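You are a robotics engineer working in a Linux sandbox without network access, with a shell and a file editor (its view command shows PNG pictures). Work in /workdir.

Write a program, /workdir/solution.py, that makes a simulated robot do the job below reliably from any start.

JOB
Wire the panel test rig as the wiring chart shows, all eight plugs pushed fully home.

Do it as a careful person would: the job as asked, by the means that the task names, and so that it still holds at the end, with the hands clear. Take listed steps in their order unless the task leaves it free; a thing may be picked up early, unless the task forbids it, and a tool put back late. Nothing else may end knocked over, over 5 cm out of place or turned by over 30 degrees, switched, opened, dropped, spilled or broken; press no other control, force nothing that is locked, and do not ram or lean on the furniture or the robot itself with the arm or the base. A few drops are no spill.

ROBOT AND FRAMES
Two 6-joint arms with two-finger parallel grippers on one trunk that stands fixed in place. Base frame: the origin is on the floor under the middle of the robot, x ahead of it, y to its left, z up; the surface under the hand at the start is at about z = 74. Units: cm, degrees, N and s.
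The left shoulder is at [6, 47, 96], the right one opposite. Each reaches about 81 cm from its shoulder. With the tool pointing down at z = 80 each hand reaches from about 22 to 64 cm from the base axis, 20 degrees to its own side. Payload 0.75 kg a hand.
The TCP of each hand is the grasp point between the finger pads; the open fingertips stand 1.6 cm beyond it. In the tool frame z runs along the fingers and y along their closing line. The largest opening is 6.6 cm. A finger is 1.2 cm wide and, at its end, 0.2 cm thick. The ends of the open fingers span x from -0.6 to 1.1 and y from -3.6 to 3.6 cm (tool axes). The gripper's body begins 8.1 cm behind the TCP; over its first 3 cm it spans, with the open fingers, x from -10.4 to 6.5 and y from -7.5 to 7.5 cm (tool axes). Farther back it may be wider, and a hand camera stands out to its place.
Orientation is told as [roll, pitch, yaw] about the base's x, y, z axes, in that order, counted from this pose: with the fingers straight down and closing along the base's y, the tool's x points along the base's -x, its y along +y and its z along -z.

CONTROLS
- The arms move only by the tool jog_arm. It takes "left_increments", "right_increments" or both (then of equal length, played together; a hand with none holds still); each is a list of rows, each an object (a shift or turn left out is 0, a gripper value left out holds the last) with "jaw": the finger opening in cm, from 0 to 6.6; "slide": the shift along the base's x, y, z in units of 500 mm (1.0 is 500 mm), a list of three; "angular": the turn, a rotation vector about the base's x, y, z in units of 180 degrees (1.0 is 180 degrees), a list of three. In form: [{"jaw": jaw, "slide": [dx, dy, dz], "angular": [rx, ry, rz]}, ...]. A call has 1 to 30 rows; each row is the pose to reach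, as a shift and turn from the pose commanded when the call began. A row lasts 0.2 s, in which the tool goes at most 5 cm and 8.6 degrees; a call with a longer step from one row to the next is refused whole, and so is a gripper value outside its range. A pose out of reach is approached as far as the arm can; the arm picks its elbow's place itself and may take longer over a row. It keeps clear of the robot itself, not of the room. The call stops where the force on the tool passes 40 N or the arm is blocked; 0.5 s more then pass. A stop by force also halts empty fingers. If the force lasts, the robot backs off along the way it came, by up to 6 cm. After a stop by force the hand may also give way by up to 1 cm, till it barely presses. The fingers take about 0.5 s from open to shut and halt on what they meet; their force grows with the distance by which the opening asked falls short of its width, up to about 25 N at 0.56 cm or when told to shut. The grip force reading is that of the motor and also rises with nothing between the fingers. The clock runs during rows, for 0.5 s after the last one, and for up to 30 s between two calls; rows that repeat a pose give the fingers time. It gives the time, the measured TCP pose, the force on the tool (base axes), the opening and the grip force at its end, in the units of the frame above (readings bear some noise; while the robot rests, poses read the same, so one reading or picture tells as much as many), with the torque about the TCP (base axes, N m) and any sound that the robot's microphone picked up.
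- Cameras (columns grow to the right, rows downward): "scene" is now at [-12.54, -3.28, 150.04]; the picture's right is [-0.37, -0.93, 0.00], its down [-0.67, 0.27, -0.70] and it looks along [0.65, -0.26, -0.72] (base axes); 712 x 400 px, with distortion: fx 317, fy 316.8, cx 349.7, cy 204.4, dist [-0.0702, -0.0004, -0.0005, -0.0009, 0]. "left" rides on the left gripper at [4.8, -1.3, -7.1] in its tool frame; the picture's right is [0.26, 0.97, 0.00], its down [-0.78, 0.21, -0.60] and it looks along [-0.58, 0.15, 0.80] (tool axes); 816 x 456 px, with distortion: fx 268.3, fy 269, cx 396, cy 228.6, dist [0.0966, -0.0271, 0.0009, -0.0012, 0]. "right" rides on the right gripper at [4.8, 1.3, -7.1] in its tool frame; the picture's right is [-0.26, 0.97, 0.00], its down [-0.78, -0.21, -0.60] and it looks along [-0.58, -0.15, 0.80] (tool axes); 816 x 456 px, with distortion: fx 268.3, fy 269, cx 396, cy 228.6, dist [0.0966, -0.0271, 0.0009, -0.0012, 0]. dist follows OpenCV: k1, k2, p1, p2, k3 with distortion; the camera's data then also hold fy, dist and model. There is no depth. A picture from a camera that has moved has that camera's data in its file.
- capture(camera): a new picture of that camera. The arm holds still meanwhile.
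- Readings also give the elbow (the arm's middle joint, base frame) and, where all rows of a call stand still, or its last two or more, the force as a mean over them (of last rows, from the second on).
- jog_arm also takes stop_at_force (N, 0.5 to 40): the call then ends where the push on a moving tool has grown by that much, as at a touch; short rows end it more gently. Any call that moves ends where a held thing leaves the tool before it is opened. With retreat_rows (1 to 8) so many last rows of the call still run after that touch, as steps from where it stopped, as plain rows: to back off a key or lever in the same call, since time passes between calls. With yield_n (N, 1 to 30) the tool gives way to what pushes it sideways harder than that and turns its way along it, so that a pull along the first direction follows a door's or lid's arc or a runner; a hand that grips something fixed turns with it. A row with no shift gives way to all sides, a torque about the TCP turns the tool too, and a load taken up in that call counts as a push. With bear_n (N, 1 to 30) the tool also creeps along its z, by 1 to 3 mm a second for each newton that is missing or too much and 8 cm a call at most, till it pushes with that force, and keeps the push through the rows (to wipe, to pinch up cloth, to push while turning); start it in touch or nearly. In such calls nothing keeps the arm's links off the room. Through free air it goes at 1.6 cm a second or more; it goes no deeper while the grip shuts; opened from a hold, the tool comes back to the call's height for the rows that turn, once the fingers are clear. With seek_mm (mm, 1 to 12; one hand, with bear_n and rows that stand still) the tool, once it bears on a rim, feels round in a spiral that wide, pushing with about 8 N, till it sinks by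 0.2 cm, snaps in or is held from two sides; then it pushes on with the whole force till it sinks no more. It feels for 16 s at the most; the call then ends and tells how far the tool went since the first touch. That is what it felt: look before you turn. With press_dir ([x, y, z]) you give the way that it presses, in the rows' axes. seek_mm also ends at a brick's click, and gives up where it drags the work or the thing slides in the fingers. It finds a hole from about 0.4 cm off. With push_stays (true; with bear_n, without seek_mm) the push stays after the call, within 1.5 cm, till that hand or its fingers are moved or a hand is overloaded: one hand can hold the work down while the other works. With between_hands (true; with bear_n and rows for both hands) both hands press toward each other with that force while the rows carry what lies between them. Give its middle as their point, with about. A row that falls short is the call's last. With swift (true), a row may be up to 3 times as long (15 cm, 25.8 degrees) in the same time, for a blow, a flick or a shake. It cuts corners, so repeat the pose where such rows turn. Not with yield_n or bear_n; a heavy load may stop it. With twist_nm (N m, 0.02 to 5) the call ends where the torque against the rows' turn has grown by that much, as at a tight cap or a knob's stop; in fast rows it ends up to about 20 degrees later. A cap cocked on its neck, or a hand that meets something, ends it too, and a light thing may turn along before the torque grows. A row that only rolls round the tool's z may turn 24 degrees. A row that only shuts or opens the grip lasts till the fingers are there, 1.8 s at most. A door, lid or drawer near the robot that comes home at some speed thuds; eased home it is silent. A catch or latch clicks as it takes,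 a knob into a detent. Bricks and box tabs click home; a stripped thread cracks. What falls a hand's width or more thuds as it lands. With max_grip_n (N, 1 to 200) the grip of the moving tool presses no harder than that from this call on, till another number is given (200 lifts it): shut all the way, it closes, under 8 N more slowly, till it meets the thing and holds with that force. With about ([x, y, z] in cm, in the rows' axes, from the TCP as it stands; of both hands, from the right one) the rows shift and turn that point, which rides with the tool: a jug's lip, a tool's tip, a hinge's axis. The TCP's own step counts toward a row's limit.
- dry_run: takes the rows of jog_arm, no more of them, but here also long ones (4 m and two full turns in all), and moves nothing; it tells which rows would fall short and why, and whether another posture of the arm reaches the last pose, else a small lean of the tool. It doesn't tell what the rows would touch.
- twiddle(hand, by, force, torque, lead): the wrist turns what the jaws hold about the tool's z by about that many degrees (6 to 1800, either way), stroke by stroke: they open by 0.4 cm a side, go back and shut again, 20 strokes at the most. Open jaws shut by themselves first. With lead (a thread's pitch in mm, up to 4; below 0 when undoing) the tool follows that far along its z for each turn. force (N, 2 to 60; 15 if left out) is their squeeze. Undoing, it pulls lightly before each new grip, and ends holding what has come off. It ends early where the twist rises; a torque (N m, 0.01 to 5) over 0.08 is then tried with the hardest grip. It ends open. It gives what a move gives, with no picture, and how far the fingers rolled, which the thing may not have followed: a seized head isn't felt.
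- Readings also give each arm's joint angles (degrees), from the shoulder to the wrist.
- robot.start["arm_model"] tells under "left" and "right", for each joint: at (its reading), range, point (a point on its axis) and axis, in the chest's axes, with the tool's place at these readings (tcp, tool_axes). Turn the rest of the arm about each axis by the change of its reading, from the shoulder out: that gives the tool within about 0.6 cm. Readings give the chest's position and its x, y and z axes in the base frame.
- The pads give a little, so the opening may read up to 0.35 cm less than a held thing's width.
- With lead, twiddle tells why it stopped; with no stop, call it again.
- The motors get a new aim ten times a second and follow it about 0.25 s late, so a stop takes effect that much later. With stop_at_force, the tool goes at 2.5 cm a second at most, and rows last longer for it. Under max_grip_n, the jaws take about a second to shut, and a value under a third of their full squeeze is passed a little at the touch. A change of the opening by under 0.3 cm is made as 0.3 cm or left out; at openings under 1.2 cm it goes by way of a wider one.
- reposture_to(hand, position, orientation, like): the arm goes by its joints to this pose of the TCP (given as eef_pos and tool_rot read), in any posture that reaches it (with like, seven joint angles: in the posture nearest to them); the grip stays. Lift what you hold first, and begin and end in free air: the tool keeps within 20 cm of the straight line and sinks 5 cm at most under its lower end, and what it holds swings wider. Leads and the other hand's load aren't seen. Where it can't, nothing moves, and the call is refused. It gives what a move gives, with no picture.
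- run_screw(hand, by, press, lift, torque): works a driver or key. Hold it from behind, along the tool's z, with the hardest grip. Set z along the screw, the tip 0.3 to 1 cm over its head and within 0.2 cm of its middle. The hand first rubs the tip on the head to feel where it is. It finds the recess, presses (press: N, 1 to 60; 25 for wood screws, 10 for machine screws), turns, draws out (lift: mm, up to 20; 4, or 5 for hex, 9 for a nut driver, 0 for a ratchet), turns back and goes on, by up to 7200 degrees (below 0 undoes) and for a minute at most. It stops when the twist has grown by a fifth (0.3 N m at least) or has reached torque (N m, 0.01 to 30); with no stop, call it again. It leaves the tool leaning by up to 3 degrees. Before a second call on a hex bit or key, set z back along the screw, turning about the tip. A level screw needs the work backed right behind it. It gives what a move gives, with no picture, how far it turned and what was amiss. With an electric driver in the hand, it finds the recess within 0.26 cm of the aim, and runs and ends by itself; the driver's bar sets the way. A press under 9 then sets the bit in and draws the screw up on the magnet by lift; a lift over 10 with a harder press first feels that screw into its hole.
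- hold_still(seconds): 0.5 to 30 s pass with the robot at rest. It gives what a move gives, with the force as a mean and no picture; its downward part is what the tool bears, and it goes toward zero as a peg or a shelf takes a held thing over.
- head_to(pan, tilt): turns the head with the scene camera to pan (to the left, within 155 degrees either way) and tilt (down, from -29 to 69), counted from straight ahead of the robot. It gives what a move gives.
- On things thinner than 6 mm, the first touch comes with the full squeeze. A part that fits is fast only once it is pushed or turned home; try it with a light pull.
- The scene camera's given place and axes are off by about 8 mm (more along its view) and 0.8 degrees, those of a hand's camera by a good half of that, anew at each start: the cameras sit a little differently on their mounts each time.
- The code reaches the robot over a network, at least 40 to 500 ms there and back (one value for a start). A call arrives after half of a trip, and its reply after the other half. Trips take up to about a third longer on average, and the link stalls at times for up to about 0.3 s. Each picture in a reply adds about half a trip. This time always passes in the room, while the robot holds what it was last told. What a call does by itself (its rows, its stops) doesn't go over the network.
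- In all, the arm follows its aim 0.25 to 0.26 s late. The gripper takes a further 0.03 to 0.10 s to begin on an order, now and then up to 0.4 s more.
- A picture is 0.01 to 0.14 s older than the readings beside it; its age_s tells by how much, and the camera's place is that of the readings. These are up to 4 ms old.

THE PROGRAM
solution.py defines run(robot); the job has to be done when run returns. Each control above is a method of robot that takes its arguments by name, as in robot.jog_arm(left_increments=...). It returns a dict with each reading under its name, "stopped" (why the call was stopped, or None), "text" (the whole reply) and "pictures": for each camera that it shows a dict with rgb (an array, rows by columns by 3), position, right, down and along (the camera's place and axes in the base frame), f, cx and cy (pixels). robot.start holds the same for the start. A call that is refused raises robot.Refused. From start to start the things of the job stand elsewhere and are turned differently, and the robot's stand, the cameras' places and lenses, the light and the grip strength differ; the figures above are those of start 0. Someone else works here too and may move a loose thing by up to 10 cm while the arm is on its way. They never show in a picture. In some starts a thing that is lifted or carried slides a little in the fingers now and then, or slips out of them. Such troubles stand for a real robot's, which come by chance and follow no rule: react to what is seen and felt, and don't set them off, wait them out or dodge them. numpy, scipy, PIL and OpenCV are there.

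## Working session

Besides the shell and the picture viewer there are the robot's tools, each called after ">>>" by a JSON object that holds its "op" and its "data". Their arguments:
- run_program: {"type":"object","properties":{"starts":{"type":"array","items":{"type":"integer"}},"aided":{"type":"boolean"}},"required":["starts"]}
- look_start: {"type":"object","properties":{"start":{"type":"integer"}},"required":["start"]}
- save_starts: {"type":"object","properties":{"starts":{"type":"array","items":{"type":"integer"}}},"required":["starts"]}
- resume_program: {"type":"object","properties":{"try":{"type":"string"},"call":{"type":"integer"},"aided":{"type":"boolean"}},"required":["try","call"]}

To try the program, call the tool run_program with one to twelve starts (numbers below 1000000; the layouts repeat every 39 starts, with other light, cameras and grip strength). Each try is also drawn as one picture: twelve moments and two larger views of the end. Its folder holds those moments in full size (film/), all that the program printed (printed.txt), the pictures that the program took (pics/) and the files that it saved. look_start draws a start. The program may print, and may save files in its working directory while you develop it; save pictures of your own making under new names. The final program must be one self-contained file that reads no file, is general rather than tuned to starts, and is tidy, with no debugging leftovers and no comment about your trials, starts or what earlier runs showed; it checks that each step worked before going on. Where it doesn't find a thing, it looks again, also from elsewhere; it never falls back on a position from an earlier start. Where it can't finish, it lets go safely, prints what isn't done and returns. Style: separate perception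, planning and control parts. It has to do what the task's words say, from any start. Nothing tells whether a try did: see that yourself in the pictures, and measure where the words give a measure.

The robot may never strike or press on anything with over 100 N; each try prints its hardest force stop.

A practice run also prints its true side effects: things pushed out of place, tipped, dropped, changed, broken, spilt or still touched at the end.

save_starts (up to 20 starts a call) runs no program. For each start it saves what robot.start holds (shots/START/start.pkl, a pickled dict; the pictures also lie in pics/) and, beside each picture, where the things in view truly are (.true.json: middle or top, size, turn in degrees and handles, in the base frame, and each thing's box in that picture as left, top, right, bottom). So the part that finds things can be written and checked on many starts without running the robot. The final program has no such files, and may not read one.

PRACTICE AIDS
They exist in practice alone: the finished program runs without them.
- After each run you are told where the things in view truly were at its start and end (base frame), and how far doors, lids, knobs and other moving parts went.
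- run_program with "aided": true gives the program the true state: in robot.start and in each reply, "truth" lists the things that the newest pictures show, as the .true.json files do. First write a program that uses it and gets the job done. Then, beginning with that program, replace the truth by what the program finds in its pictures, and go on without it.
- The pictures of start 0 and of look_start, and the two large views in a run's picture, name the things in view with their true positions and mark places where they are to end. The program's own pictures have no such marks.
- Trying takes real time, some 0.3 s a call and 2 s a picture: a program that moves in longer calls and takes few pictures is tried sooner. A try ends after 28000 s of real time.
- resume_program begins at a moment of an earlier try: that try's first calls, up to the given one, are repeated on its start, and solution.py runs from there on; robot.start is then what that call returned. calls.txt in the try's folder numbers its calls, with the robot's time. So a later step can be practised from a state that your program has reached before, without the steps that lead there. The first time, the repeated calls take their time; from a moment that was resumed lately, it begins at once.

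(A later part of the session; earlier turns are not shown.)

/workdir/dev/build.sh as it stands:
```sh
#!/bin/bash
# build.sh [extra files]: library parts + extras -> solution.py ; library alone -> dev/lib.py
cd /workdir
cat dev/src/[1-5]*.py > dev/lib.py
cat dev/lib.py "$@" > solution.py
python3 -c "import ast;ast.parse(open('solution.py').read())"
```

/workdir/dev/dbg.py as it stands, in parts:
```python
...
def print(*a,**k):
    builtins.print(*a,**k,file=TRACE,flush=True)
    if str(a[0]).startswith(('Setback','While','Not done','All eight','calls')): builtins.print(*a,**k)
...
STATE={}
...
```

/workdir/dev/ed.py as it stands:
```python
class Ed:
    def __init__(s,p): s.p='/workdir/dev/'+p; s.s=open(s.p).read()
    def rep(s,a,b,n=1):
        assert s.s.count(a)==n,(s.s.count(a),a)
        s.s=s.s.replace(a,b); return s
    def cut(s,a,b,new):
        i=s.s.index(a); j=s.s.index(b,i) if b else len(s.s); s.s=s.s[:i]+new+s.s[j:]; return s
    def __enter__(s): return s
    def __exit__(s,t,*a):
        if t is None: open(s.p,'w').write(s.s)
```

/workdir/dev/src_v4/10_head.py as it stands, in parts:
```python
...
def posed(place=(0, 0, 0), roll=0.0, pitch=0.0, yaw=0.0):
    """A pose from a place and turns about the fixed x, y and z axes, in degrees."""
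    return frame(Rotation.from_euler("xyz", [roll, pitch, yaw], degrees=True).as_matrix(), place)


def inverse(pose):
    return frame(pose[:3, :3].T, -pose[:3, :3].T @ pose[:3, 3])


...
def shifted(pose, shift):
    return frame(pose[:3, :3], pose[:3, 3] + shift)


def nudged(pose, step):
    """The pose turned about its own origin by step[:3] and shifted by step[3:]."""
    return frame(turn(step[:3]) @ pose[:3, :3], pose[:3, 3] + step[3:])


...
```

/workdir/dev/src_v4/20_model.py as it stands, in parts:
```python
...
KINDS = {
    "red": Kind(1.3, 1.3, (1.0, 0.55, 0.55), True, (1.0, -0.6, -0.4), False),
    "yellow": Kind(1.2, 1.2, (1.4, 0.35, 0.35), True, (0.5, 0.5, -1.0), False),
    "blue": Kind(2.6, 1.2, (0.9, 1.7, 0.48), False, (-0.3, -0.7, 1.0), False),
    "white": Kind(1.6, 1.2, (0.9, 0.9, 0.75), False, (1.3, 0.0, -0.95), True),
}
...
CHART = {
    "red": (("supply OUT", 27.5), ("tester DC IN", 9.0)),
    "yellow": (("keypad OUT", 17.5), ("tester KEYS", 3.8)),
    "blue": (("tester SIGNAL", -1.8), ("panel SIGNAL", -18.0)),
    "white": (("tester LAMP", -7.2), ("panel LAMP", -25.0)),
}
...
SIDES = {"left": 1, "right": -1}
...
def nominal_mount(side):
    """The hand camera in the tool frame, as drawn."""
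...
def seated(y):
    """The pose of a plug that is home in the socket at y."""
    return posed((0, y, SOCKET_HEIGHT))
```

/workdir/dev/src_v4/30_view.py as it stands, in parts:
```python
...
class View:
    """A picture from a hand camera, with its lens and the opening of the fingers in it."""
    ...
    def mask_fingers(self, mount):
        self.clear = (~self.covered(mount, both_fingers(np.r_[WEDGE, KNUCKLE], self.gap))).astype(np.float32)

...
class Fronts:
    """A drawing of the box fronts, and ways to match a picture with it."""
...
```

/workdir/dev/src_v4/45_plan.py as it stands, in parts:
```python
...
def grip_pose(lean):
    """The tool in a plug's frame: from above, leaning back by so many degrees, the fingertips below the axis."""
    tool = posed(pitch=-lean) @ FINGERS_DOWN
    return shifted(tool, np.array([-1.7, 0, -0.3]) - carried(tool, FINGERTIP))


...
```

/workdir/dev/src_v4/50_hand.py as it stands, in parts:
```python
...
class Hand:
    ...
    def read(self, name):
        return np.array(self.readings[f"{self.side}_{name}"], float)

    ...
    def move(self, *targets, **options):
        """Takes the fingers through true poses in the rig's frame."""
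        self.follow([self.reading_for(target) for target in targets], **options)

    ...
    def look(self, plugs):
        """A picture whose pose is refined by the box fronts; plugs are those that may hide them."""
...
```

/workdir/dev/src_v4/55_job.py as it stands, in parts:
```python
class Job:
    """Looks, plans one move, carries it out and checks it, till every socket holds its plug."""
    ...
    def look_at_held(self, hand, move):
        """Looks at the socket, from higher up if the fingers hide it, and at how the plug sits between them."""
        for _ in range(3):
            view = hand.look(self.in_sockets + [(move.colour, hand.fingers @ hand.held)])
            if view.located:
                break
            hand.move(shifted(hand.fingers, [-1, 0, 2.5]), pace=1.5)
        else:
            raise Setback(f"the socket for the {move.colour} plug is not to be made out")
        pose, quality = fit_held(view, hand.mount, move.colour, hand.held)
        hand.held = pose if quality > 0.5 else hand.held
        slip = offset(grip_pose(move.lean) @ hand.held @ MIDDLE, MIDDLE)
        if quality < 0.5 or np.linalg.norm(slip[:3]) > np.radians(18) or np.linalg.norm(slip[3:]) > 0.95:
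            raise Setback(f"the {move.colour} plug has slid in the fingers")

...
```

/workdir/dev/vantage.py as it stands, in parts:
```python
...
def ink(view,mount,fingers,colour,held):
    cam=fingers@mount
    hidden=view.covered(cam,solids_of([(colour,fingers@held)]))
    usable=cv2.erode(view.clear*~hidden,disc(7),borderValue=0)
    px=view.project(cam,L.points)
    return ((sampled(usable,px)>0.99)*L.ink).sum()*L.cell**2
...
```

```bash
cd /workdir && cat > dev/vantage2.py <<'EOF'
exec(open('dev/vantage.py').read().split('rng=')[0])
import time
rng=np.random.default_rng(0)
np.set_printoptions(linewidth=200,suppress=True)
for side,colour,end,lean,roll in [('right','red',0,30,30),('right','red',0,20,30),('left','red',0,20,0)]:
    s=SIDES[side]
    goal=seated(CHART[colour][end][1])@posed(roll=-roll*s)
    held=inverse(grip_pose(lean))
    f0=shifted(goal,[-KINDS[colour].tip[0]-1.2,0,0])@grip_pose(lean)
    res=[]
    t0=time.time()
    for t in range(4):
        mount=nudged(nominal_mount(side),np.r_[rng.normal(0,0.008,3),rng.normal(0,0.35,3)])
        v=View(pic,KINDS[colour].width-0.1); v.mask_fingers(mount)
        res.append([[[ink(v,mount,shifted(f0,np.array([x,y,z],float)),colour,held) for y in (-9,-6,-3,0,3,6)] for z in (2.5,5,7.5)] for x in (0,-2)])
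    print(side,colour,lean,roll,(time.time()-t0)/4/36); print(np.round(np.min(res,0),1))
EOF
python3 dev/vantage2.py; sed -n 1,200p dev/dbg.py
```

```text
right red 30 30 0.004275686211056179
[[[4.  2.4 0.1 0.9 0.6 0. ]
  [3.2 2.8 1.6 0.4 0.  0. ]
  [5.1 3.7 2.5 1.5 1.1 0.4]]

 [[4.5 1.5 0.  1.4 0.8 0. ]
  [3.2 2.2 0.1 0.2 0.2 0. ]
  [3.3 2.9 1.2 0.3 0.3 0. ]]]
right red 20 30 0.0030210051271650526
[[[4.  1.9 0.  0.6 0.4 0. ]
  [3.1 2.5 0.5 0.1 0.1 0. ]
  [3.5 3.2 1.2 0.9 0.3 0.2]]

 [[4.2 0.6 0.  0.2 0.8 0. ]
  [3.2 1.2 0.2 0.5 0.3 0. ]
  [3.1 2.3 0.1 0.  0.  0. ]]]
left red 20 0 0.0029572265015708078
[[[1.7 1.1 1.  1.  1.3 0. ]
  [3.6 2.3 1.8 1.9 3.  1.9]
  [6.7 6.4 5.8 4.6 4.7 5. ]]

 [[1.5 0.  1.7 1.4 0.2 0.7]
  [2.5 1.8 2.4 1.4 0.9 2. ]
  [6.1 4.  3.  3.3 3.3 3.6]]]


# ---- development instrumentation
import pickle, time, traceback
np.set_printoptions(suppress=True,precision=2,linewidth=200)
import builtins
TRACE=open('trace.txt','w')
def print(*a,**k):
    builtins.print(*a,**k,file=TRACE,flush=True)
    if str(a[0]).startswith(('Setback','While','Not done','All eight','calls')): builtins.print(*a,**k)
class Rec:
    def __init__(s,robot):
        s._r=robot; s.start=robot.start; s.Refused=robot.Refused; s.log=[('start',{},s.strip(robot.start))]; s.truth=robot.start.get('truth'); s.n=0; s.pics=0; s.views=[]; s.rig=None; s.note(robot.start)
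    def note(s,o):
        if o.get('truth'):
            s.truth=o['truth']
            for t in s.truth:
                if 'rig' in t['name']: s.rig=posed((*t['centre'][:2],75),yaw=t['yaw']+90)@posed((8.95,0,0))
    def strip(s,o): return {k:(v if k!='pictures' else {c:{a:b for a,b in p.items() if a!='rgb'} for c,p in v.items()}) for k,v in o.items()}
    def __getattr__(s,name):
        def f(**kw):
            o=getattr(s._r,name)(**kw); s.log.append((name,kw,s.strip(o))); s.n+=1; s.note(o); s.pics+=name=='capture'
            ex=[l[:200] for l in o.get('text','').split('\n') if l and not l.startswith(('left_','right_','time','chest','head','stops so far')) and 'joints allow' not in l] if name!='capture' else []
            if ex and ex!=['heard: snap']: print(f'   #{s.n}',ex)
            return o
        return f
def deg(d): return np.r_[np.degrees(d[:3]),d[3:]]
def pp(P): return '(%.2f %.2f %.2f | %.1f %.1f %.1f)'%(*P[:3,3],*Rotation.from_matrix(P[:3,:3]).as_euler('xyz',degrees=True))
def truths(k):
    if R.rig is None: return ''
    return 'TRUE '+' '.join('(%.2f %.2f %.2f|%d %d)'%(*carried(inverse(R.rig),t['centre']),t['yaw']+90-heading(R.rig),t['tilt']) for t in R.truth if t['name']==k+' plug')
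def wrap(cls,name,after=None,before=None):
    f=getattr(cls,name)
    def g(*a,**k):
        if before: before(*a,**k)
        o=f(*a,**k)
        if after: after(o,*a,**k)
        return o
    setattr(cls,name,g)
def _b(h,v,tool,joints,plugs): v.exp=h.calibration.camera(h.side,tool,joints)
def _a(o,h,v,tool,joints,plugs): print(f'   #{R.n} pic{R.pics} {h.side[0]} like {o[0]:.3f} ink {o[1]:.1f}',deg(offset(v.pose,v.exp)),'' if v.located else 'NOT LOCATED')
wrap(Hand,'locate',_a,_b)
wrap(Hand,'picture',lambda v,h: R.views.append((R.pics,R.n,h.side,{'pose':v.pose,'gap':v.gap},h.mount)))
wrap(Hand,'look',lambda v,h,p: R.views[-1][3].update(pose=v.pose))
wrap(Job,'find_rig',lambda o,j: print('rig',pp(j.calibration.rig),'true',R.rig is not None and pp(R.rig)))
wrap(Job,'survey',lambda S,j,c: print(f"#{R.n} t={j.hands['left'].readings['time']:.0f} pic{R.pics} survey",' '.join(f"{p.colour[0]}({p.pose[0,3]:.1f},{p.pose[1,3]:.1f},{heading(p.pose):.0f},q{p.quality:.1f})" for p in S.sightings)))
wrap(Planner,'next_move',lambda m,*a: print('MOVE',m and f"{m.colour} {m.side} lean {m.lean} {pp(m.plug)} -> {pp(m.goal)} end {m.end}"))
wrap(BoardMap,'plug_near',lambda p,b,k,spot: b.view.pose[2,3]<25 and print('   hover',p and f'{pp(p.pose)} q{p.quality:.2f}',truths(k)))
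wrap(Job,'grasp',lambda o,j,h,m: print(f'   #{R.n} took gap {h.gap} held',deg(offset(grip_pose(m.lean)@h.held,np.eye(4)))))
wrap(Job,'look_at_held',lambda o,j,h,m: print('   held change',deg(offset(inverse(STATE['held'])@h.held,np.eye(4))),'plug',pp(h.fingers@h.held),truths(m.colour)),lambda j,h,m: STATE.update(held=h.held))
def _pb(h,*a): STATE['press']=h; STATE['trace']=[]; print('   before press',pp(h.fingers@h.held),'F %.0f'%-h.read('force')[0])
def _pa(o,h,*a): STATE['press']=None; print(f'   #{R.n} press',bool(h.snapped or o<.1),' '.join(STATE['trace']),pp(h.fingers@h.held),h.gap)
wrap(Hand,'press',_pa,_pb)
wrap(Hand,'jog',lambda o,h,*a,**k: STATE.get('press') is h and STATE['trace'].append('%.2f/%.0f%s'%((h.fingers@h.held)[0,3],-h.read('force')[0],'*' if 'snap' in str(o.get('heard')) else '')))
wrap(Hand,'move',lambda o,h,*a,**k: k.get('pace')==0.2 and print('   creep (%.2f %.2f %.2f)'%tuple((h.fingers@h.held)[:3,3]),end=''))
_fp=fit_plugged
def fit_plugged(view,k,seat):
    o=_fp(view,k,seat); print('   inspect',k,pp(o[0]),'q%.2f'%o[1],truths(k)); return o
_fh=fit_held
def fit_held(*a):
    o=_fh(*a); print('   heldfit q%.2f'%o[1]); return o
wrap(Hand,'bear_down',lambda o,h,f: print(f'   #{R.n} brace',pp(h.fingers@frame(place=FINGERTIP)),h.read('force')))
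wrap(Job,'clear',None,lambda j,h: h.fingers[2,3]<3 and h.gap<.5 and print('   unbrace',pp(h.fingers@frame(place=FINGERTIP)),h.read('force')))
STATE={}
_run=run
def run(robot):
    global R
    R=Rec(robot); t=time.process_time()
    try: _run(R)
    except Exception: traceback.print_exc(); print(traceback.format_exc())
    finally:
        import resource
        print('calls',R.n,'MB',resource.getrusage(0).ru_maxrss//1024,'pics',R.pics,'cpu',round(time.process_time()-t),'time',max(l[2].get('time') or 0 for l in R.log))
        pickle.dump(R.log,open('log.pkl','wb')); pickle.dump([(i,n,s,d['pose'],d['gap'],m) for i,n,s,d,m in R.views],open('views.pkl','wb'))
```

```bash
cd /workdir && cat > dev/vantage3.py <<'EOF'
exec(open('dev/vantage.py').read().split('rng=')[0])
rng=np.random.default_rng(0)
np.set_printoptions(linewidth=200,suppress=True)
aways=[(0,0,0),(-1,0,2.5),(0,0,2.5),(0,0,5),(0,0,6),(0,0,7.5),(0,0,9),(0,0,10)]
print(aways)
for side,colour,end,lean,roll in itertools.product(SIDES,KINDS,(0,1),(0,20,30),(0,15,30)):
    if roll and not KINDS[colour].round: continue
    s=SIDES[side]
    goal=seated(CHART[colour][end][1])@posed(roll=-roll*s)
    held=inverse(grip_pose(lean))
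    f0=shifted(goal,[-KINDS[colour].tip[0]-1.2,0,0])@grip_pose(lean)
    res=[]
    for t in range(8):
        mount=nudged(nominal_mount(side),np.r_[rng.normal(0,0.008,3),rng.normal(0,0.35,3)])
        v=View(pic,KINDS[colour].width-0.1); v.mask_fingers(mount)
        res.append([ink(v,mount,shifted(f0,goal[:3,:3]@np.array(a,float)),colour,held) for a in aways])
    m=np.min(res,0)
    if m[0]<1.2: print(side,colour,end,lean,roll,np.round(m,1))
EOF
python3 dev/vantage3.py; for r in $(ls -d runs/03[5-9]_* runs/040_* runs/034_* 2>/dev/null); do [ -f $r/trace.txt ] && grep -B0 -A1 "NOT LOCATED" $r/trace.txt | grep -E "like" | sed "s|^|$(basename $r) |" | cut -c1-130; done | head -50
```

```text
[(0, 0, 0), (-1, 0, 2.5), (0, 0, 2.5), (0, 0, 5), (0, 0, 6), (0, 0, 7.5), (0, 0, 9), (0, 0, 10)]
left red 1 30 0 [ 1.1  2.4  3.3 10.  13.2 14.7 14.6 13.9]
right red 0 0 0 [0.6 0.3 0.3 0.4 1.7 4.  6.3 7.3]
right red 0 0 15 [0.8 0.7 0.6 0.3 0.2 0.1 1.3 2. ]
right red 0 0 30 [0.2 0.  0.1 0.  0.  0.  0.3 0.3]
right red 0 20 0 [ 1.   0.8  0.8  1.5  3.5  6.3 10.3 11.9]
right red 0 20 15 [0.3 0.2 0.2 0.1 0.  2.  4.9 8.2]
right red 0 20 30 [0.  0.  0.  0.1 0.3 1.4 2.8 3.2]
right red 0 30 15 [ 0.3  0.3  0.4  0.7  2.3  6.2  9.4 10.1]
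right red 0 30 30 [0.7 0.3 0.4 0.6 1.4 2.5 3.6 4.8]
right red 1 20 0 [ 1.2  1.   0.9  6.9 10.2 15.2 17.2 17.9]
right red 1 30 0 [ 0.8  1.3  0.6  4.6  8.5 14.  16.  15.8]
right white 1 30 0 [1.1 1.9 1.7 5.1 6.8 8.2 7.6 6.9]
034_start153    #12 pic5 l like 0.579 ink 0.3 [0. 0. 0. 0. 0. 0.] NOT LOCATED
034_start153    #13 pic6 r like 0.963 ink 10.8 [-0.1   0.04 -0.3   0.03  0.2   0.02] 
034_start153    #14 pic7 l like 0.443 ink 0.3 [0. 0. 0. 0. 0. 0.] NOT LOCATED
034_start153    #15 pic8 r like 0.965 ink 10.8 [-0.03 -0.05 -0.06 -0.01  0.05 -0.01] 
034_start153    #42 pic12 l like 0.297 ink 0.4 [0. 0. 0. 0. 0. 0.] NOT LOCATED
034_start153    #43 pic13 r like 0.962 ink 11.6 [ 0.05  0.01  0.01 -0.03  0.03  0.03] 
034_start153    #69 pic17 l like 0.928 ink 0.2 [0. 0. 0. 0. 0. 0.] NOT LOCATED
034_start153    #70 pic18 r like 0.923 ink 9.4 [-0.09 -0.02  0.01  0.   -0.02  0.  ] 
034_start153    #82 pic20 l like 0.934 ink 0.2 [0. 0. 0. 0. 0. 0.] NOT LOCATED
034_start153    #83 pic21 r like 0.926 ink 7.1 [-0.   -0.02  0.07 -0.   -0.02  0.02] 
034_start153    #147 pic34 l like 0.751 ink 0.7 [0. 0. 0. 0. 0. 0.] NOT LOCATED
034_start153    #148 pic35 r like 0.931 ink 10.1 [-0.08 -0.11 -0.02  0.02 -0.02  0.  ] 
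034_start153    #184 pic42 r like 0.000 ink 0.0 [0. 0. 0. 0. 0. 0.] NOT LOCATED
034_start153    #222 pic52 r like 0.000 ink 0.0 [0. 0. 0. 0. 0. 0.] NOT LOCATED
034_start153    #260 pic62 r like 0.000 ink 0.0 [0. 0. 0. 0. 0. 0.] NOT LOCATED
034_start153    #298 pic72 r like 0.000 ink 0.0 [0. 0. 0. 0. 0. 0.] NOT LOCATED
034_start153    #342 pic84 l like 0.000 ink 0.0 [0. 0. 0. 0. 0. 0.] NOT LOCATED
034_start153    #421 pic99 l like 0.964 ink 0.3 [0. 0. 0. 0. 0. 0.] NOT LOCATED
034_start153    #422 pic100 r like 0.914 ink 7.0 [ 0.03 -0.06 -0.06  0.02  0.01  0.  ] 
034_start153    #448 pic104 l like 0.939 ink 0.3 [0. 0. 0. 0. 0. 0.] NOT LOCATED
034_start153    #449 pic105 r like 0.851 ink 6.4 [ 0.07  0.02 -0.04 -0.    0.02  0.01] 
034_start153    #474 pic109 l like 0.946 ink 0.3 [0. 0. 0. 0. 0. 0.] NOT LOCATED
034_start153    #475 pic110 r like 0.840 ink 6.9 [ 0.    0.05 -0.06 -0.01 -0.   -0.01] 
034_start155    #69 pic17 l like 0.772 ink 0.3 [0. 0. 0. 0. 0. 0.] NOT LOCATED
034_start155    #70 pic18 r like 0.928 ink 13.0 [-0.09  0.   -0.05  0.   -0.01 -0.  ] 
034_start155    #228 pic50 l like 0.791 ink 0.5 [0. 0. 0. 0. 0. 0.] NOT LOCATED
034_start155    #229 pic51 r like 0.911 ink 8.4 [-0.05 -0.12  0.03  0.03 -0.02 -0.  ] 
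034_start156    #202 pic47 l like 0.000 ink 0.0 [0. 0. 0. 0. 0. 0.] NOT LOCATED
034_start159    #345 pic64 r like 0.785 ink 6.2 [0. 0. 0. 0. 0. 0.] NOT LOCATED
034_start159    #345 pic64 r like 0.803 ink 6.0 [0. 0. 0. 0. 0. 0.] NOT LOCATED
035_start153    #12 pic5 l like 0.948 ink 0.3 [0. 0. 0. 0. 0. 0.] NOT LOCATED
035_start153    #13 pic6 r like 0.966 ink 11.2 [-0.12  0.02 -0.02  0.05  0.15  0.06] 
035_start153    #70 pic17 l like 0.976 ink 0.2 [0. 0. 0. 0. 0. 0.] NOT LOCATED
035_start153    #71 pic18 r like 0.924 ink 9.4 [ 0.1  -0.12  0.03  0.04  0.03  0.01] 
035_start153    #83 pic20 l like 0.970 ink 0.2 [0. 0. 0. 0. 0. 0.] NOT LOCATED
035_start153    #84 pic21 r like 0.925 ink 7.1 [ 0.01 -0.05  0.01  0.02 -0.    0.01] 
035_start153    #343 pic81 r like 0.000 ink 0.0 [0. 0. 0. 0. 0. 0.] NOT LOCATED
035_start153    #345 pic82 r like 0.000 ink 0.0 [0. 0. 0. 0. 0. 0.] NOT LOCATED
035_start153    #347 pic83 r like 0.994 ink 0.3 [0. 0. 0. 0. 0. 0.] NOT LOCATED
035_start153    #392 pic95 l like 0.000 ink 0.0 [0. 0. 0. 0. 0. 0.] NOT LOCATED
035_start153    #405 pic98 l like 0.000 ink 0.0 [0. 0. 0. 0. 0. 0.] NOT LOCATED
035_start161    #385 pic85 r like 0.000 ink 0.0 [0. 0. 0. 0. 0. 0.] NOT LOCATED
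035_start162    #12 pic5 l like 0.938 ink 0.2 [0. 0. 0. 0. 0. 0.] NOT LOCATED
035_start162    #13 pic6 r like 0.962 ink 10.7 [-0.06  0.06 -0.12 -0.03  0.03 -0.  ] 
035_start162    #14 pic7 l like 0.922 ink 0.2 [0. 0. 0. 0. 0. 0.] NOT LOCATED
035_start162    #15 pic8 r like 0.963 ink 10.8 [-0.   -0.03 -0.03  0.    0.03 -0.01] 
035_start162    #40 pic12 l like 0.944 ink 0.2 [0. 0. 0. 0. 0. 0.] NOT LOCATED
035_start162    #41 pic13 r like 0.960 ink 11.3 [ 0.06 -0.02 -0.02 -0.01  0.02  0.03] 
035_start162    #66 pic17 l like 0.974 ink 0.2 [0. 0. 0. 0. 0. 0.] NOT LOCATED
035_start162    #67 pic18 r like 0.929 ink 11.1 [-0.04  0.01 -0.11 -0.01 -0.01  0.02] 
```

```bash
cd /workdir/dev && python3 - <<'EOF'
from ed import Ed
with Ed('src/55_job.py') as e:
    e.rep('''        for _ in range(3):
            view = hand.look(self.in_sockets + [(move.colour, hand.fingers @ hand.held)])
            if view.located:
                break
            hand.move(shifted(hand.fingers, [-1, 0, 2.5]), pace=1.5)
        else:
''','''        lined_up = hand.fingers
        for rise in (0, 2.5, 8, 11):
            if rise:
                hand.move(shifted(lined_up, move.goal[:3, :3] @ [-1, 0, rise]), pace=1.5)
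            view = hand.look(self.in_sockets + [(move.colour, hand.fingers @ hand.held)])
            if view.located:
                break
        else:
''')
EOF
cd /workdir && cat dev/odd.sh dev/brief.sh; cat > dev/stage6.py <<'EOF'

# ---- staging: the first two looks at the supply socket show nothing
_lah=Job.look_at_held
_match=Fronts.match
def _blind(self,view,expected,doubt,solids):
    if STATE.get('blind',0)>0:
        STATE['blind']-=1
        return expected,doubt,0.0,0.0,False
    return _match(self,view,expected,doubt,solids)
Fronts.match=_blind
def _lah2(self,hand,move):
    STATE['blind']=2 if move.colour in ('red','yellow') else 0
    return _lah(self,hand,move)
Job.look_at_held=_lah2
EOF
dev/build.sh dev/dbg.py dev/stage6.py
```

```text
#!/bin/bash
# odd.sh RUN : like brief.sh, but only what is unusual
/workdir/dev/brief.sh $1 | sed -E 's/ [rbwy][LR](\/[0-9]+)?\([-0-9,]*\)>\([-0-9,]*\)/./g; s/\([-0-9,]*\)!(\{B\})?\[ok [0-9]+st (1[0-9]|2[0-6])N -?0\.[01][0-9]\*\]/\1/g' | grep -v -E "All eight|calls |^$"
#!/bin/bash
# brief.sh RUN : the short story of each try
for d in /workdir/runs/$1*; do echo "== $(basename $d)"; python3 - $d <<'P'
import sys,re,os
o=[];m=''
for l in open(sys.argv[1]+('/trace.txt' if os.path.exists(sys.argv[1]+'/trace.txt') else '/printed.txt')):
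    l=l.rstrip()
    if l.startswith('MOVE'):
        g=re.match(r'MOVE (\w)\w* (\w)\w* lean (\d+) \((\S+) (\S+) \S+ \| \S+ \S+ (\S+)\) -> \((\S+) (\S+) \S+ \| (\S+) .* end (\w+)',l)
        o.append(' '+(f"{g[1]}{g[2].upper()}{'' if g[3]=='20' else '/'+g[3]}({float(g[4]):.0f},{float(g[5]):.0f},{float(g[6]):.0f})"+(f">({float(g[7]):.0f},{float(g[8]):.0f})" if g[10]=='None' else '!') if g else 'NOMOVE'))
    elif ' press ' in l and '#' in l:
        t=re.findall(r'(-?\d+\.\d+)/(-?\d+)(\*?)',l); o.append(f"[{'ok' if 'True' in l else 'MISS'} {len(t)-1}st {max(int(a[1]) for a in t)}N {t[-1][0]}{'*' if '*' in l else ''}]")
    elif 'inspect' in l:
        g=re.search(r'\((\S+) .* q(\S+)',l)
        if float(g[1])<-.12 or float(g[2])<.7: o.append(f'<insp {g[1]} q{g[2]}>')
    elif 'hover' in l:
        g=re.search(r' q(\S+)',l)
        if not g or float(g[1])<.85: o.append(f'<hover {g and g[1]}>')
    elif 'heldfit' in l:
        if float(l.split('q')[1])<.6: o.append('<'+l.strip()+'>')
    elif 'held change' in l:
        v=[float(a) for a in re.search(r'\[(.*?)\]',l)[1].split()]
        if abs(v[1])>4 or max(map(abs,v[3:]))>.25: o.append(f'<held {v[1]:.0f}deg {v[3]:.2f} {v[5]:.2f}>')
    elif 'NOT LOCATED' in l:
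        g=re.search(r'(pic\d+) \w like (\S+) ink (\S+)',l)
        if float(g[3])>.3: o.append(f'<{g[1]} like {g[2]} ink {g[3]}>')
    elif 'unbrace' in l: pass
    elif ' brace ' in l: o.append('{B}')
    elif ' like ' in l or 'took gap' in l or 'survey' in l or 'before press' in l or l.startswith('rig'): pass
    else: o.append('\n  '+l[:220]+'\n')
print(''.join(o).replace('\n\n','\n'))
P
done
```

>>> {"op": "run_program", "data": {"starts": [171,153,198,201,203,175], "aided": true}}

```text
start 171: the program ran to its end; ended at 802 s after 428 calls; force stops 0; side effects: none; picture: runs/043_start171/film.png
truly, at the start (base frame, cm): blue signal lead middle [37.8, 4.6, 75.3]; blue plug middle [47.9, 9.3, 75.6], turned -89.0 degrees; blue plug middle [48.0, 0.3, 75.6], turned -89.0 degrees; red power lead middle [38.0, -13.4, 75.3]; red plug middle [48.2, -8.7, 75.6], turned -89.0 degrees; red plug middle [48.3, -17.7, 75.6], turned -89.0 degrees; white lamp lead middle [38.3, -31.4, 75.3]; white plug middle [48.4, -26.7, 75.6], turned -89.0 degrees; white plug middle [48.6, -35.7, 75.6], turned -89.0 degrees; yellow keypad lead middle [38.6, -49.4, 75.3]; yellow plug middle [49.0, -44.7, 75.6], turned -89.0 degrees; yellow plug middle [49.1, -53.7, 75.6], turned -89.0 degrees; panel test rig middle [47.3, -22.2, 78.3], turned -89.0 degrees
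truly, at the end (base frame, cm): blue signal lead middle [45.9, -32.5, 76.5]; blue plug middle [55.7, -23.9, 78.2], turned -90.0 degrees; blue plug middle [55.6, -40.0, 78.2], turned -91.0 degrees; red power lead middle [46.2, -3.7, 76.5]; red plug middle [55.8, 5.4, 78.2], turned -89.0 degrees; red plug middle [55.7, -13.0, 78.2], turned -91.0 degrees; white lamp lead middle [46.0, -37.9, 76.8]; white plug middle [55.6, -29.3, 78.2], turned -90.0 degrees; white plug middle [55.6, -47.1, 78.3], turned -90.0 degrees; yellow keypad lead middle [45.8, -11.4, 76.6]; yellow plug middle [55.9, -18.3, 78.2], turned -90.0 degrees; panel test rig middle [48.1, -22.0, 78.3], turned -90.0 degrees
All eight plugs are home.
calls 428 MB 179 pics 87 cpu 41 time 801.7

start 153: the program ran to its end; ended at 750 s after 401 calls; force stops 0; side effects: none; picture: runs/043_start153/film.png
truly, at the start (base frame, cm): blue signal lead middle [39.6, 4.8, 75.3]; blue plug middle [49.9, 9.0, 75.6], turned -92.0 degrees; blue plug middle [49.6, 0.0, 75.6], turned -92.0 degrees; red power lead middle [39.0, -13.3, 75.3]; red plug middle [49.4, -9.0, 75.6], turned -92.0 degrees; red plug middle [49.1, -18.0, 75.6], turned -92.0 degrees; white lamp lead middle [38.5, -31.2, 75.3]; white plug middle [48.8, -27.0, 75.6], turned -92.0 degrees; white plug middle [48.6, -36.0, 75.6], turned -92.0 degrees; yellow keypad lead middle [38.0, -49.2, 75.3]; yellow plug middle [48.5, -45.0, 75.6], turned -92.0 degrees; yellow plug middle [48.3, -54.0, 75.6], turned -92.0 degrees; panel test rig middle [47.9, -22.5, 78.3], turned -92.0 degrees
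truly, at the end (base frame, cm): blue signal lead middle [45.5, -32.8, 76.5]; blue plug middle [55.4, -24.6, 78.2], turned -90.0 degrees; blue plug middle [55.0, -40.7, 78.2], turned -92.0 degrees; red power lead middle [46.5, -4.2, 76.5]; red plug middle [56.3, 4.7, 78.2], turned -90.0 degrees; red plug middle [55.8, -13.7, 78.2], turned -93.0 degrees; white lamp lead middle [45.4, -38.3, 76.7]; white plug middle [55.3, -29.9, 78.2], turned -92.0 degrees; white plug middle [54.8, -47.7, 78.3], turned -92.0 degrees; yellow keypad lead middle [45.9, -11.9, 76.6]; yellow plug middle [56.3, -5.2, 78.2], turned -92.0 degrees; yellow plug middle [55.9, -18.9, 78.2], turned -92.0 degrees; panel test rig middle [48.0, -22.5, 78.3], turned -92.0 degrees
All eight plugs are home.
calls 401 MB 183 pics 88 cpu 41 time 749.9

start 198: the program ran to its end; ended at 627 s after 376 calls; force stops 0; side effects: none; picture: runs/043_start198/film.png
truly, at the start (base frame, cm): blue signal lead middle [38.7, 4.5, 75.3]; blue plug middle [48.8, 9.0, 75.6], turned -90.0 degrees; blue plug middle [48.8, 0.0, 75.6], turned -90.0 degrees; red power lead middle [38.7, -13.5, 75.3]; red plug middle [48.9, -9.0, 75.6], turned -90.0 degrees; red plug middle [48.9, -18.0, 75.6], turned -90.0 degrees; white lamp lead middle [38.7, -31.5, 75.3]; white plug middle [48.9, -27.0, 75.6], turned -90.0 degrees; white plug middle [48.9, -36.0, 75.6], turned -90.0 degrees; yellow keypad lead middle [38.7, -49.5, 75.3]; yellow plug middle [49.1, -45.0, 75.6], turned -90.0 degrees; yellow plug middle [49.1, -54.0, 75.6], turned -90.0 degrees; panel test rig middle [47.8, -22.5, 78.3], turned -90.0 degrees
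truly, at the end (base frame, cm): blue signal lead middle [45.7, -33.0, 76.5]; blue plug middle [55.4, -24.3, 78.2], turned -90.0 degrees; blue plug middle [55.4, -40.5, 78.2], turned -90.0 degrees; red power lead middle [45.9, -4.2, 76.5]; red plug middle [55.4, 5.0, 78.2], turned -89.0 degrees; red plug middle [55.4, -13.5, 78.2], turned -90.0 degrees; white lamp lead middle [45.8, -38.3, 76.6]; white plug middle [55.4, -29.7, 78.2], turned -90.0 degrees; white plug middle [55.4, -47.5, 78.1], turned -90.0 degrees; yellow keypad lead middle [45.5, -11.9, 76.6]; yellow plug middle [55.6, -5.0, 78.2], turned -90.0 degrees; yellow plug middle [55.6, -18.7, 78.2], turned -90.0 degrees; panel test rig middle [47.9, -22.5, 78.3], turned -90.0 degrees
All eight plugs are home.
calls 376 MB 183 pics 83 cpu 39 time 627.1

start 201: the program ran to its end; ended at 582 s after 349 calls; force stops 0; side effects: none; picture: runs/043_start201/film.png
truly, at the start (base frame, cm): blue signal lead middle [38.3, 5.2, 75.3]; blue plug middle [48.5, 9.5, 75.6], turned -91.0 degrees; blue plug middle [48.4, 0.5, 75.6], turned -91.0 degrees; red power lead middle [38.0, -12.9, 75.3]; red plug middle [48.3, -8.5, 75.6], turned -91.0 degrees; red plug middle [48.2, -17.5, 75.6], turned -91.0 degrees; white lamp lead middle [37.8, -30.8, 75.3]; white plug middle [48.0, -26.5, 75.6], turned -91.0 degrees; white plug middle [47.9, -35.5, 75.6], turned -91.0 degrees; yellow keypad lead middle [37.5, -48.8, 75.3]; yellow plug middle [48.0, -44.5, 75.6], turned -91.0 degrees; yellow plug middle [47.9, -53.5, 75.6], turned -91.0 degrees; panel test rig middle [47.0, -22.0, 78.3], turned -91.0 degrees
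truly, at the end (base frame, cm): blue signal lead middle [44.8, -32.6, 76.6]; blue plug middle [54.6, -23.9, 78.2], turned -91.0 degrees; blue plug middle [54.3, -40.1, 78.2], turned -90.0 degrees; red power lead middle [45.4, -3.6, 76.5]; red plug middle [54.8, -13.1, 78.2], turned -91.0 degrees; white lamp lead middle [44.8, -37.7, 76.7]; white plug middle [54.5, -29.3, 78.2], turned -91.0 degrees; white plug middle [54.3, -47.1, 78.2], turned -91.0 degrees; yellow keypad lead middle [44.8, -11.3, 76.6]; yellow plug middle [55.1, -4.6, 78.2], turned -91.0 degrees; yellow plug middle [54.9, -18.3, 78.2], turned -91.0 degrees; panel test rig middle [47.1, -22.0, 78.3], turned -91.0 degrees
All eight plugs are home.
calls 349 MB 182 pics 79 cpu 37 time 581.6

start 203: the program ran to its end; ended at 945 s after 584 calls; force stops 0; side effects: none; picture: runs/043_start203/film.png
truly, at the start (base frame, cm): blue signal lead middle [37.8, 4.9, 75.3]; blue plug middle [48.0, 9.5, 75.6], turned -89.0 degrees; blue plug middle [48.1, 0.5, 75.6], turned -89.0 degrees; red power lead middle [38.1, -13.2, 75.3]; red plug middle [48.2, -8.5, 75.6], turned -89.0 degrees; red plug middle [48.4, -17.5, 75.6], turned -89.0 degrees; white lamp lead middle [38.4, -31.1, 75.3]; white plug middle [48.5, -26.5, 75.6], turned -89.0 degrees; white plug middle [48.6, -35.5, 75.6], turned -89.0 degrees; yellow keypad lead middle [38.6, -49.1, 75.3]; yellow plug middle [49.0, -44.5, 75.6], turned -89.0 degrees; yellow plug middle [49.1, -53.5, 75.6], turned -89.0 degrees; panel test rig middle [47.4, -22.0, 78.3], turned -89.0 degrees; wiring chart middle [78.4, -27.3, 87.3], turned -98.0 degrees
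truly, at the end (base frame, cm): blue signal lead middle [45.4, -32.7, 76.4]; blue plug middle [55.0, -23.9, 78.2], turned -85.0 degrees; blue plug middle [55.3, -39.9, 78.2], turned -89.0 degrees; red power lead middle [45.2, -3.7, 76.5]; red plug middle [54.7, 5.5, 78.2], turned -87.0 degrees; red plug middle [54.9, -12.9, 78.2], turned -91.0 degrees; white lamp lead middle [45.7, -38.0, 76.8]; white plug middle [55.1, -29.1, 78.2], turned -89.0 degrees; white plug middle [55.4, -46.9, 78.3], turned -89.0 degrees; yellow keypad lead middle [45.0, -11.5, 76.6]; yellow plug middle [55.1, -4.4, 78.2], turned -89.0 degrees; yellow plug middle [55.2, -18.1, 78.2], turned -89.0 degrees; panel test rig middle [47.5, -22.0, 78.3], turned -89.0 degrees
Setback: the yellow plug does not go into tester KEYS.
All eight plugs are home.
calls 584 MB 190 pics 119 cpu 48 time 945.3

start 175: the program ran to its end; ended at 683 s after 400 calls; force stops 0; side effects: none; picture: runs/043_start175/film.png
truly, at the start (base frame, cm): blue signal lead middle [40.7, 6.0, 75.3]; blue plug middle [50.8, 10.5, 75.6], turned -90.0 degrees; blue plug middle [50.9, 1.5, 75.6], turned -90.0 degrees; red power lead middle [40.7, -12.0, 75.3]; red plug middle [50.9, -7.5, 75.6], turned -90.0 degrees; red plug middle [50.9, -16.5, 75.6], turned -90.0 degrees; white lamp lead middle [40.8, -30.0, 75.3]; white plug middle [50.9, -25.5, 75.6], turned -90.0 degrees; white plug middle [50.9, -34.5, 75.6], turned -90.0 degrees; yellow keypad lead middle [40.8, -48.0, 75.3]; yellow plug middle [51.2, -43.5, 75.6], turned -90.0 degrees; yellow plug middle [51.2, -52.5, 75.6], turned -90.0 degrees; panel test rig middle [49.9, -21.0, 78.3], turned -90.0 degrees
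truly, at the end (base frame, cm): blue signal lead middle [48.0, -31.5, 76.5]; blue plug middle [57.7, -22.8, 78.2], turned -90.0 degrees; blue plug middle [57.7, -39.0, 78.2], turned -91.0 degrees; red power lead middle [48.4, -2.7, 76.3]; red plug middle [57.9, 6.5, 78.2], turned -90.0 degrees; red plug middle [57.8, -12.0, 78.2], turned -91.0 degrees; white lamp lead middle [48.0, -36.7, 76.6]; white plug middle [57.7, -28.2, 78.2], turned -90.0 degrees; white plug middle [57.6, -46.0, 78.2], turned -90.0 degrees; yellow keypad lead middle [47.9, -10.3, 76.7]; yellow plug middle [58.1, -3.5, 78.2], turned -90.0 degrees; yellow plug middle [58.0, -17.2, 78.2], turned -90.0 degrees; panel test rig middle [50.2, -20.9, 78.3], turned -90.0 degrees; wiring chart middle [77.9, -20.9, 87.3], turned -92.0 degrees
All eight plugs are home.
calls 400 MB 180 pics 88 cpu 42 time 682.7
```

```bash
cd /workdir && dev/brief.sh 043 | sed -E 's/<pic[0-9]+ like[^>]*>//g; s/ [rbwy][LR](\/[0-9]+)?\([-0-9,]*\)>\([-0-9,]*\)/./g'
```

```text
== 043_start153
 rR(-7,4,0)![ok 7st 21N 0.05*] wR(-6,-5,-1)![ok 5st 23N -0.02*].... bR(-5,-4,-12)![ok 6st 23N 0.05*] bR(-5,2,34)![ok 8st 24N 0.07*] rR/30(-6,13,-8)![ok 5st 17N 0.03*]... yR(-15,-18,-37)![MISS 8st 33N -0.53][MISS 8st 32N -0.51][ok 7st 23N 0.02*] yR(-15,10,42)![ok 6st 20N 0.04*] wR(-6,-14,0)![ok 6st 22N 0.01*]
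  All eight plugs are home.
  calls 401 MB 183 pics 88 cpu 41 time 749.9

== 043_start171
 rR(-7,5,-0)![MISS 9st 34N -0.28]<insp -0.54 q1.00><insp -0.53 q1.00>{B}[ok 10st 28N 0.14*] wR(-7,-5,-1)!{B}[ok 5st 19N 0.01*].... bR(-7,-3,-16)!{B}[ok 6st 22N 0.03*] bR(-5,3,37)!{B}[ok 6st 24N 0.04*] rR/30(-6,14,-8)![ok 6st 18N 0.10*]... yR(-15,-18,-37)!{B}[ok 7st 23N 0.03*] yR(-15,10,42)![ok 9st 30N 1.03*] wR(-6,-14,3)!{B}[ok 6st 19N 0.01*]
  All eight plugs are home.
  calls 428 MB 179 pics 87 cpu 41 time 801.7

== 043_start175
 rR(-6,5,0)![ok 5st 22N 0.03*] wR(-6,-4,0)![ok 6st 23N 0.00*].... bR(-12,11,21)![ok 7st 25N 0.02*] bR(-12,-12,-31)![ok 6st 25N 0.03*].. rL(-8,34,61)![ok 8st 27N 0.57*]... yR(-15,-18,-37)!{B}[ok 8st 32N 0.08*] yR(-15,10,41)![ok 5st 20N 0.03*] wR(-6,-14,3)!{B}[ok 6st 23N 0.03*]
  All eight plugs are home.
  calls 400 MB 180 pics 88 cpu 42 time 682.7

== 043_start198
 rR(-7,5,0)![ok 7st 26N 0.03*] wR(-6,-5,-1)![ok 6st 27N -0.00*].... bR(-5,-3,-8)![ok 7st 22N 0.04*] bR(-5,2,36)![MISS 5st 18N -0.69][ok 6st 24N -0.00*] rR/30(-6,13,-8)![ok 6st 27N 0.07*]... yR(-15,-18,-35)![ok 7st 22N 0.06*] yR(-15,10,41)![ok 7st 28N 0.05*] wR(-6,-14,4)![ok 5st 21N -0.09*]
  All eight plugs are home.
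  calls 376 MB 183 pics 83 cpu 39 time 627.1

== 043_start201
 rR(-7,4,1)![ok 7st 24N 0.04*] wR(-6,-5,-1)![ok 8st 32N 0.09*]... bR(-9,19,30)![ok 6st 23N 0.06*] bR(-13,-10,-38)![ok 7st 24N 0.06*] rR/30(-6,14,-3)![ok 5st 18N 0.07*]... yR(-15,-18,-36)![ok 8st 29N -0.02*] yR(-15,10,42)![ok 6st 24N 0.06*] wR(-6,-13,3)![ok 6st 24N -0.00*]
  All eight plugs are home.
  calls 349 MB 182 pics 79 cpu 37 time 581.6

== 043_start203
 rR(-6,5,0)![MISS 8st 34N -0.32]<held 6deg -0.06 -0.24>[ok 7st 22N 0.10*] wR(-6,-5,-0)![ok 7st 26N -0.01*].... bR(-5,-3,-9)![ok 7st 28N 0.05*] bR(-5,2,36)![ok 8st 35N 0.00*] rR/30(-6,14,-9)![ok 6st 20N 0.13*]... yR(-15,-18,-38)![MISS 8st 38N -0.50]<held 6deg -0.08 -0.16>[MISS 8st 33N -0.39][MISS 9st 34N -0.34][MISS 8st 34N -0.42][MISS 7st 32N -0.39]
  Setback: the yellow plug does not go into tester KEYS.
<insp -0.15 q0.07><insp -0.16 q0.11> yR(-16,-18,-43)![MISS 7st 32N -0.53]<held 6deg -0.05 -0.21>[MISS 8st 34N -0.49][MISS 8st 32N -0.36][ok 8st 30N 0.14*] yR/30(-15,11,37)![ok 6st 21N 0.08*] wR(-6,-14,2)![ok 7st 28N 0.05*]
  All eight plugs are home.
  calls 584 MB 190 pics 119 cpu 48 time 945.3
```

```bash
cd /workdir/dev && python3 - <<'EOF'
from ed import Ed
with Ed('src/55_job.py') as e:
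    e.rep('for rise in (0, 2.5, 8, 11):','for rise in (0, 2.5, 5, 8, 11):')
EOF
cd /workdir && dev/build.sh && cp solution.py dev/solution_clean_v5.py && cp -r dev/src dev/src_v5 && diff dev/solution_clean_v4.py solution.py; md5sum solution.py; python3 -c "print([(s,s%39) for s in (210,192,195,218,225,226,233,208)])"
```

```text
1356c1356,1359
<         for _ in range(3):
---
>         lined_up = hand.fingers
>         for rise in (0, 2.5, 5, 8, 11):
>             if rise:
>                 hand.move(shifted(lined_up, move.goal[:3, :3] @ [-1, 0, rise]), pace=1.5)
1360d1362
<             hand.move(shifted(hand.fingers, [-1, 0, 2.5]), pace=1.5)
3dbcd663cb6d9c75aff5ec7a7d1755cd  solution.py
[(210, 15), (192, 36), (195, 0), (218, 23), (225, 30), (226, 31), (233, 38), (208, 13)]
```

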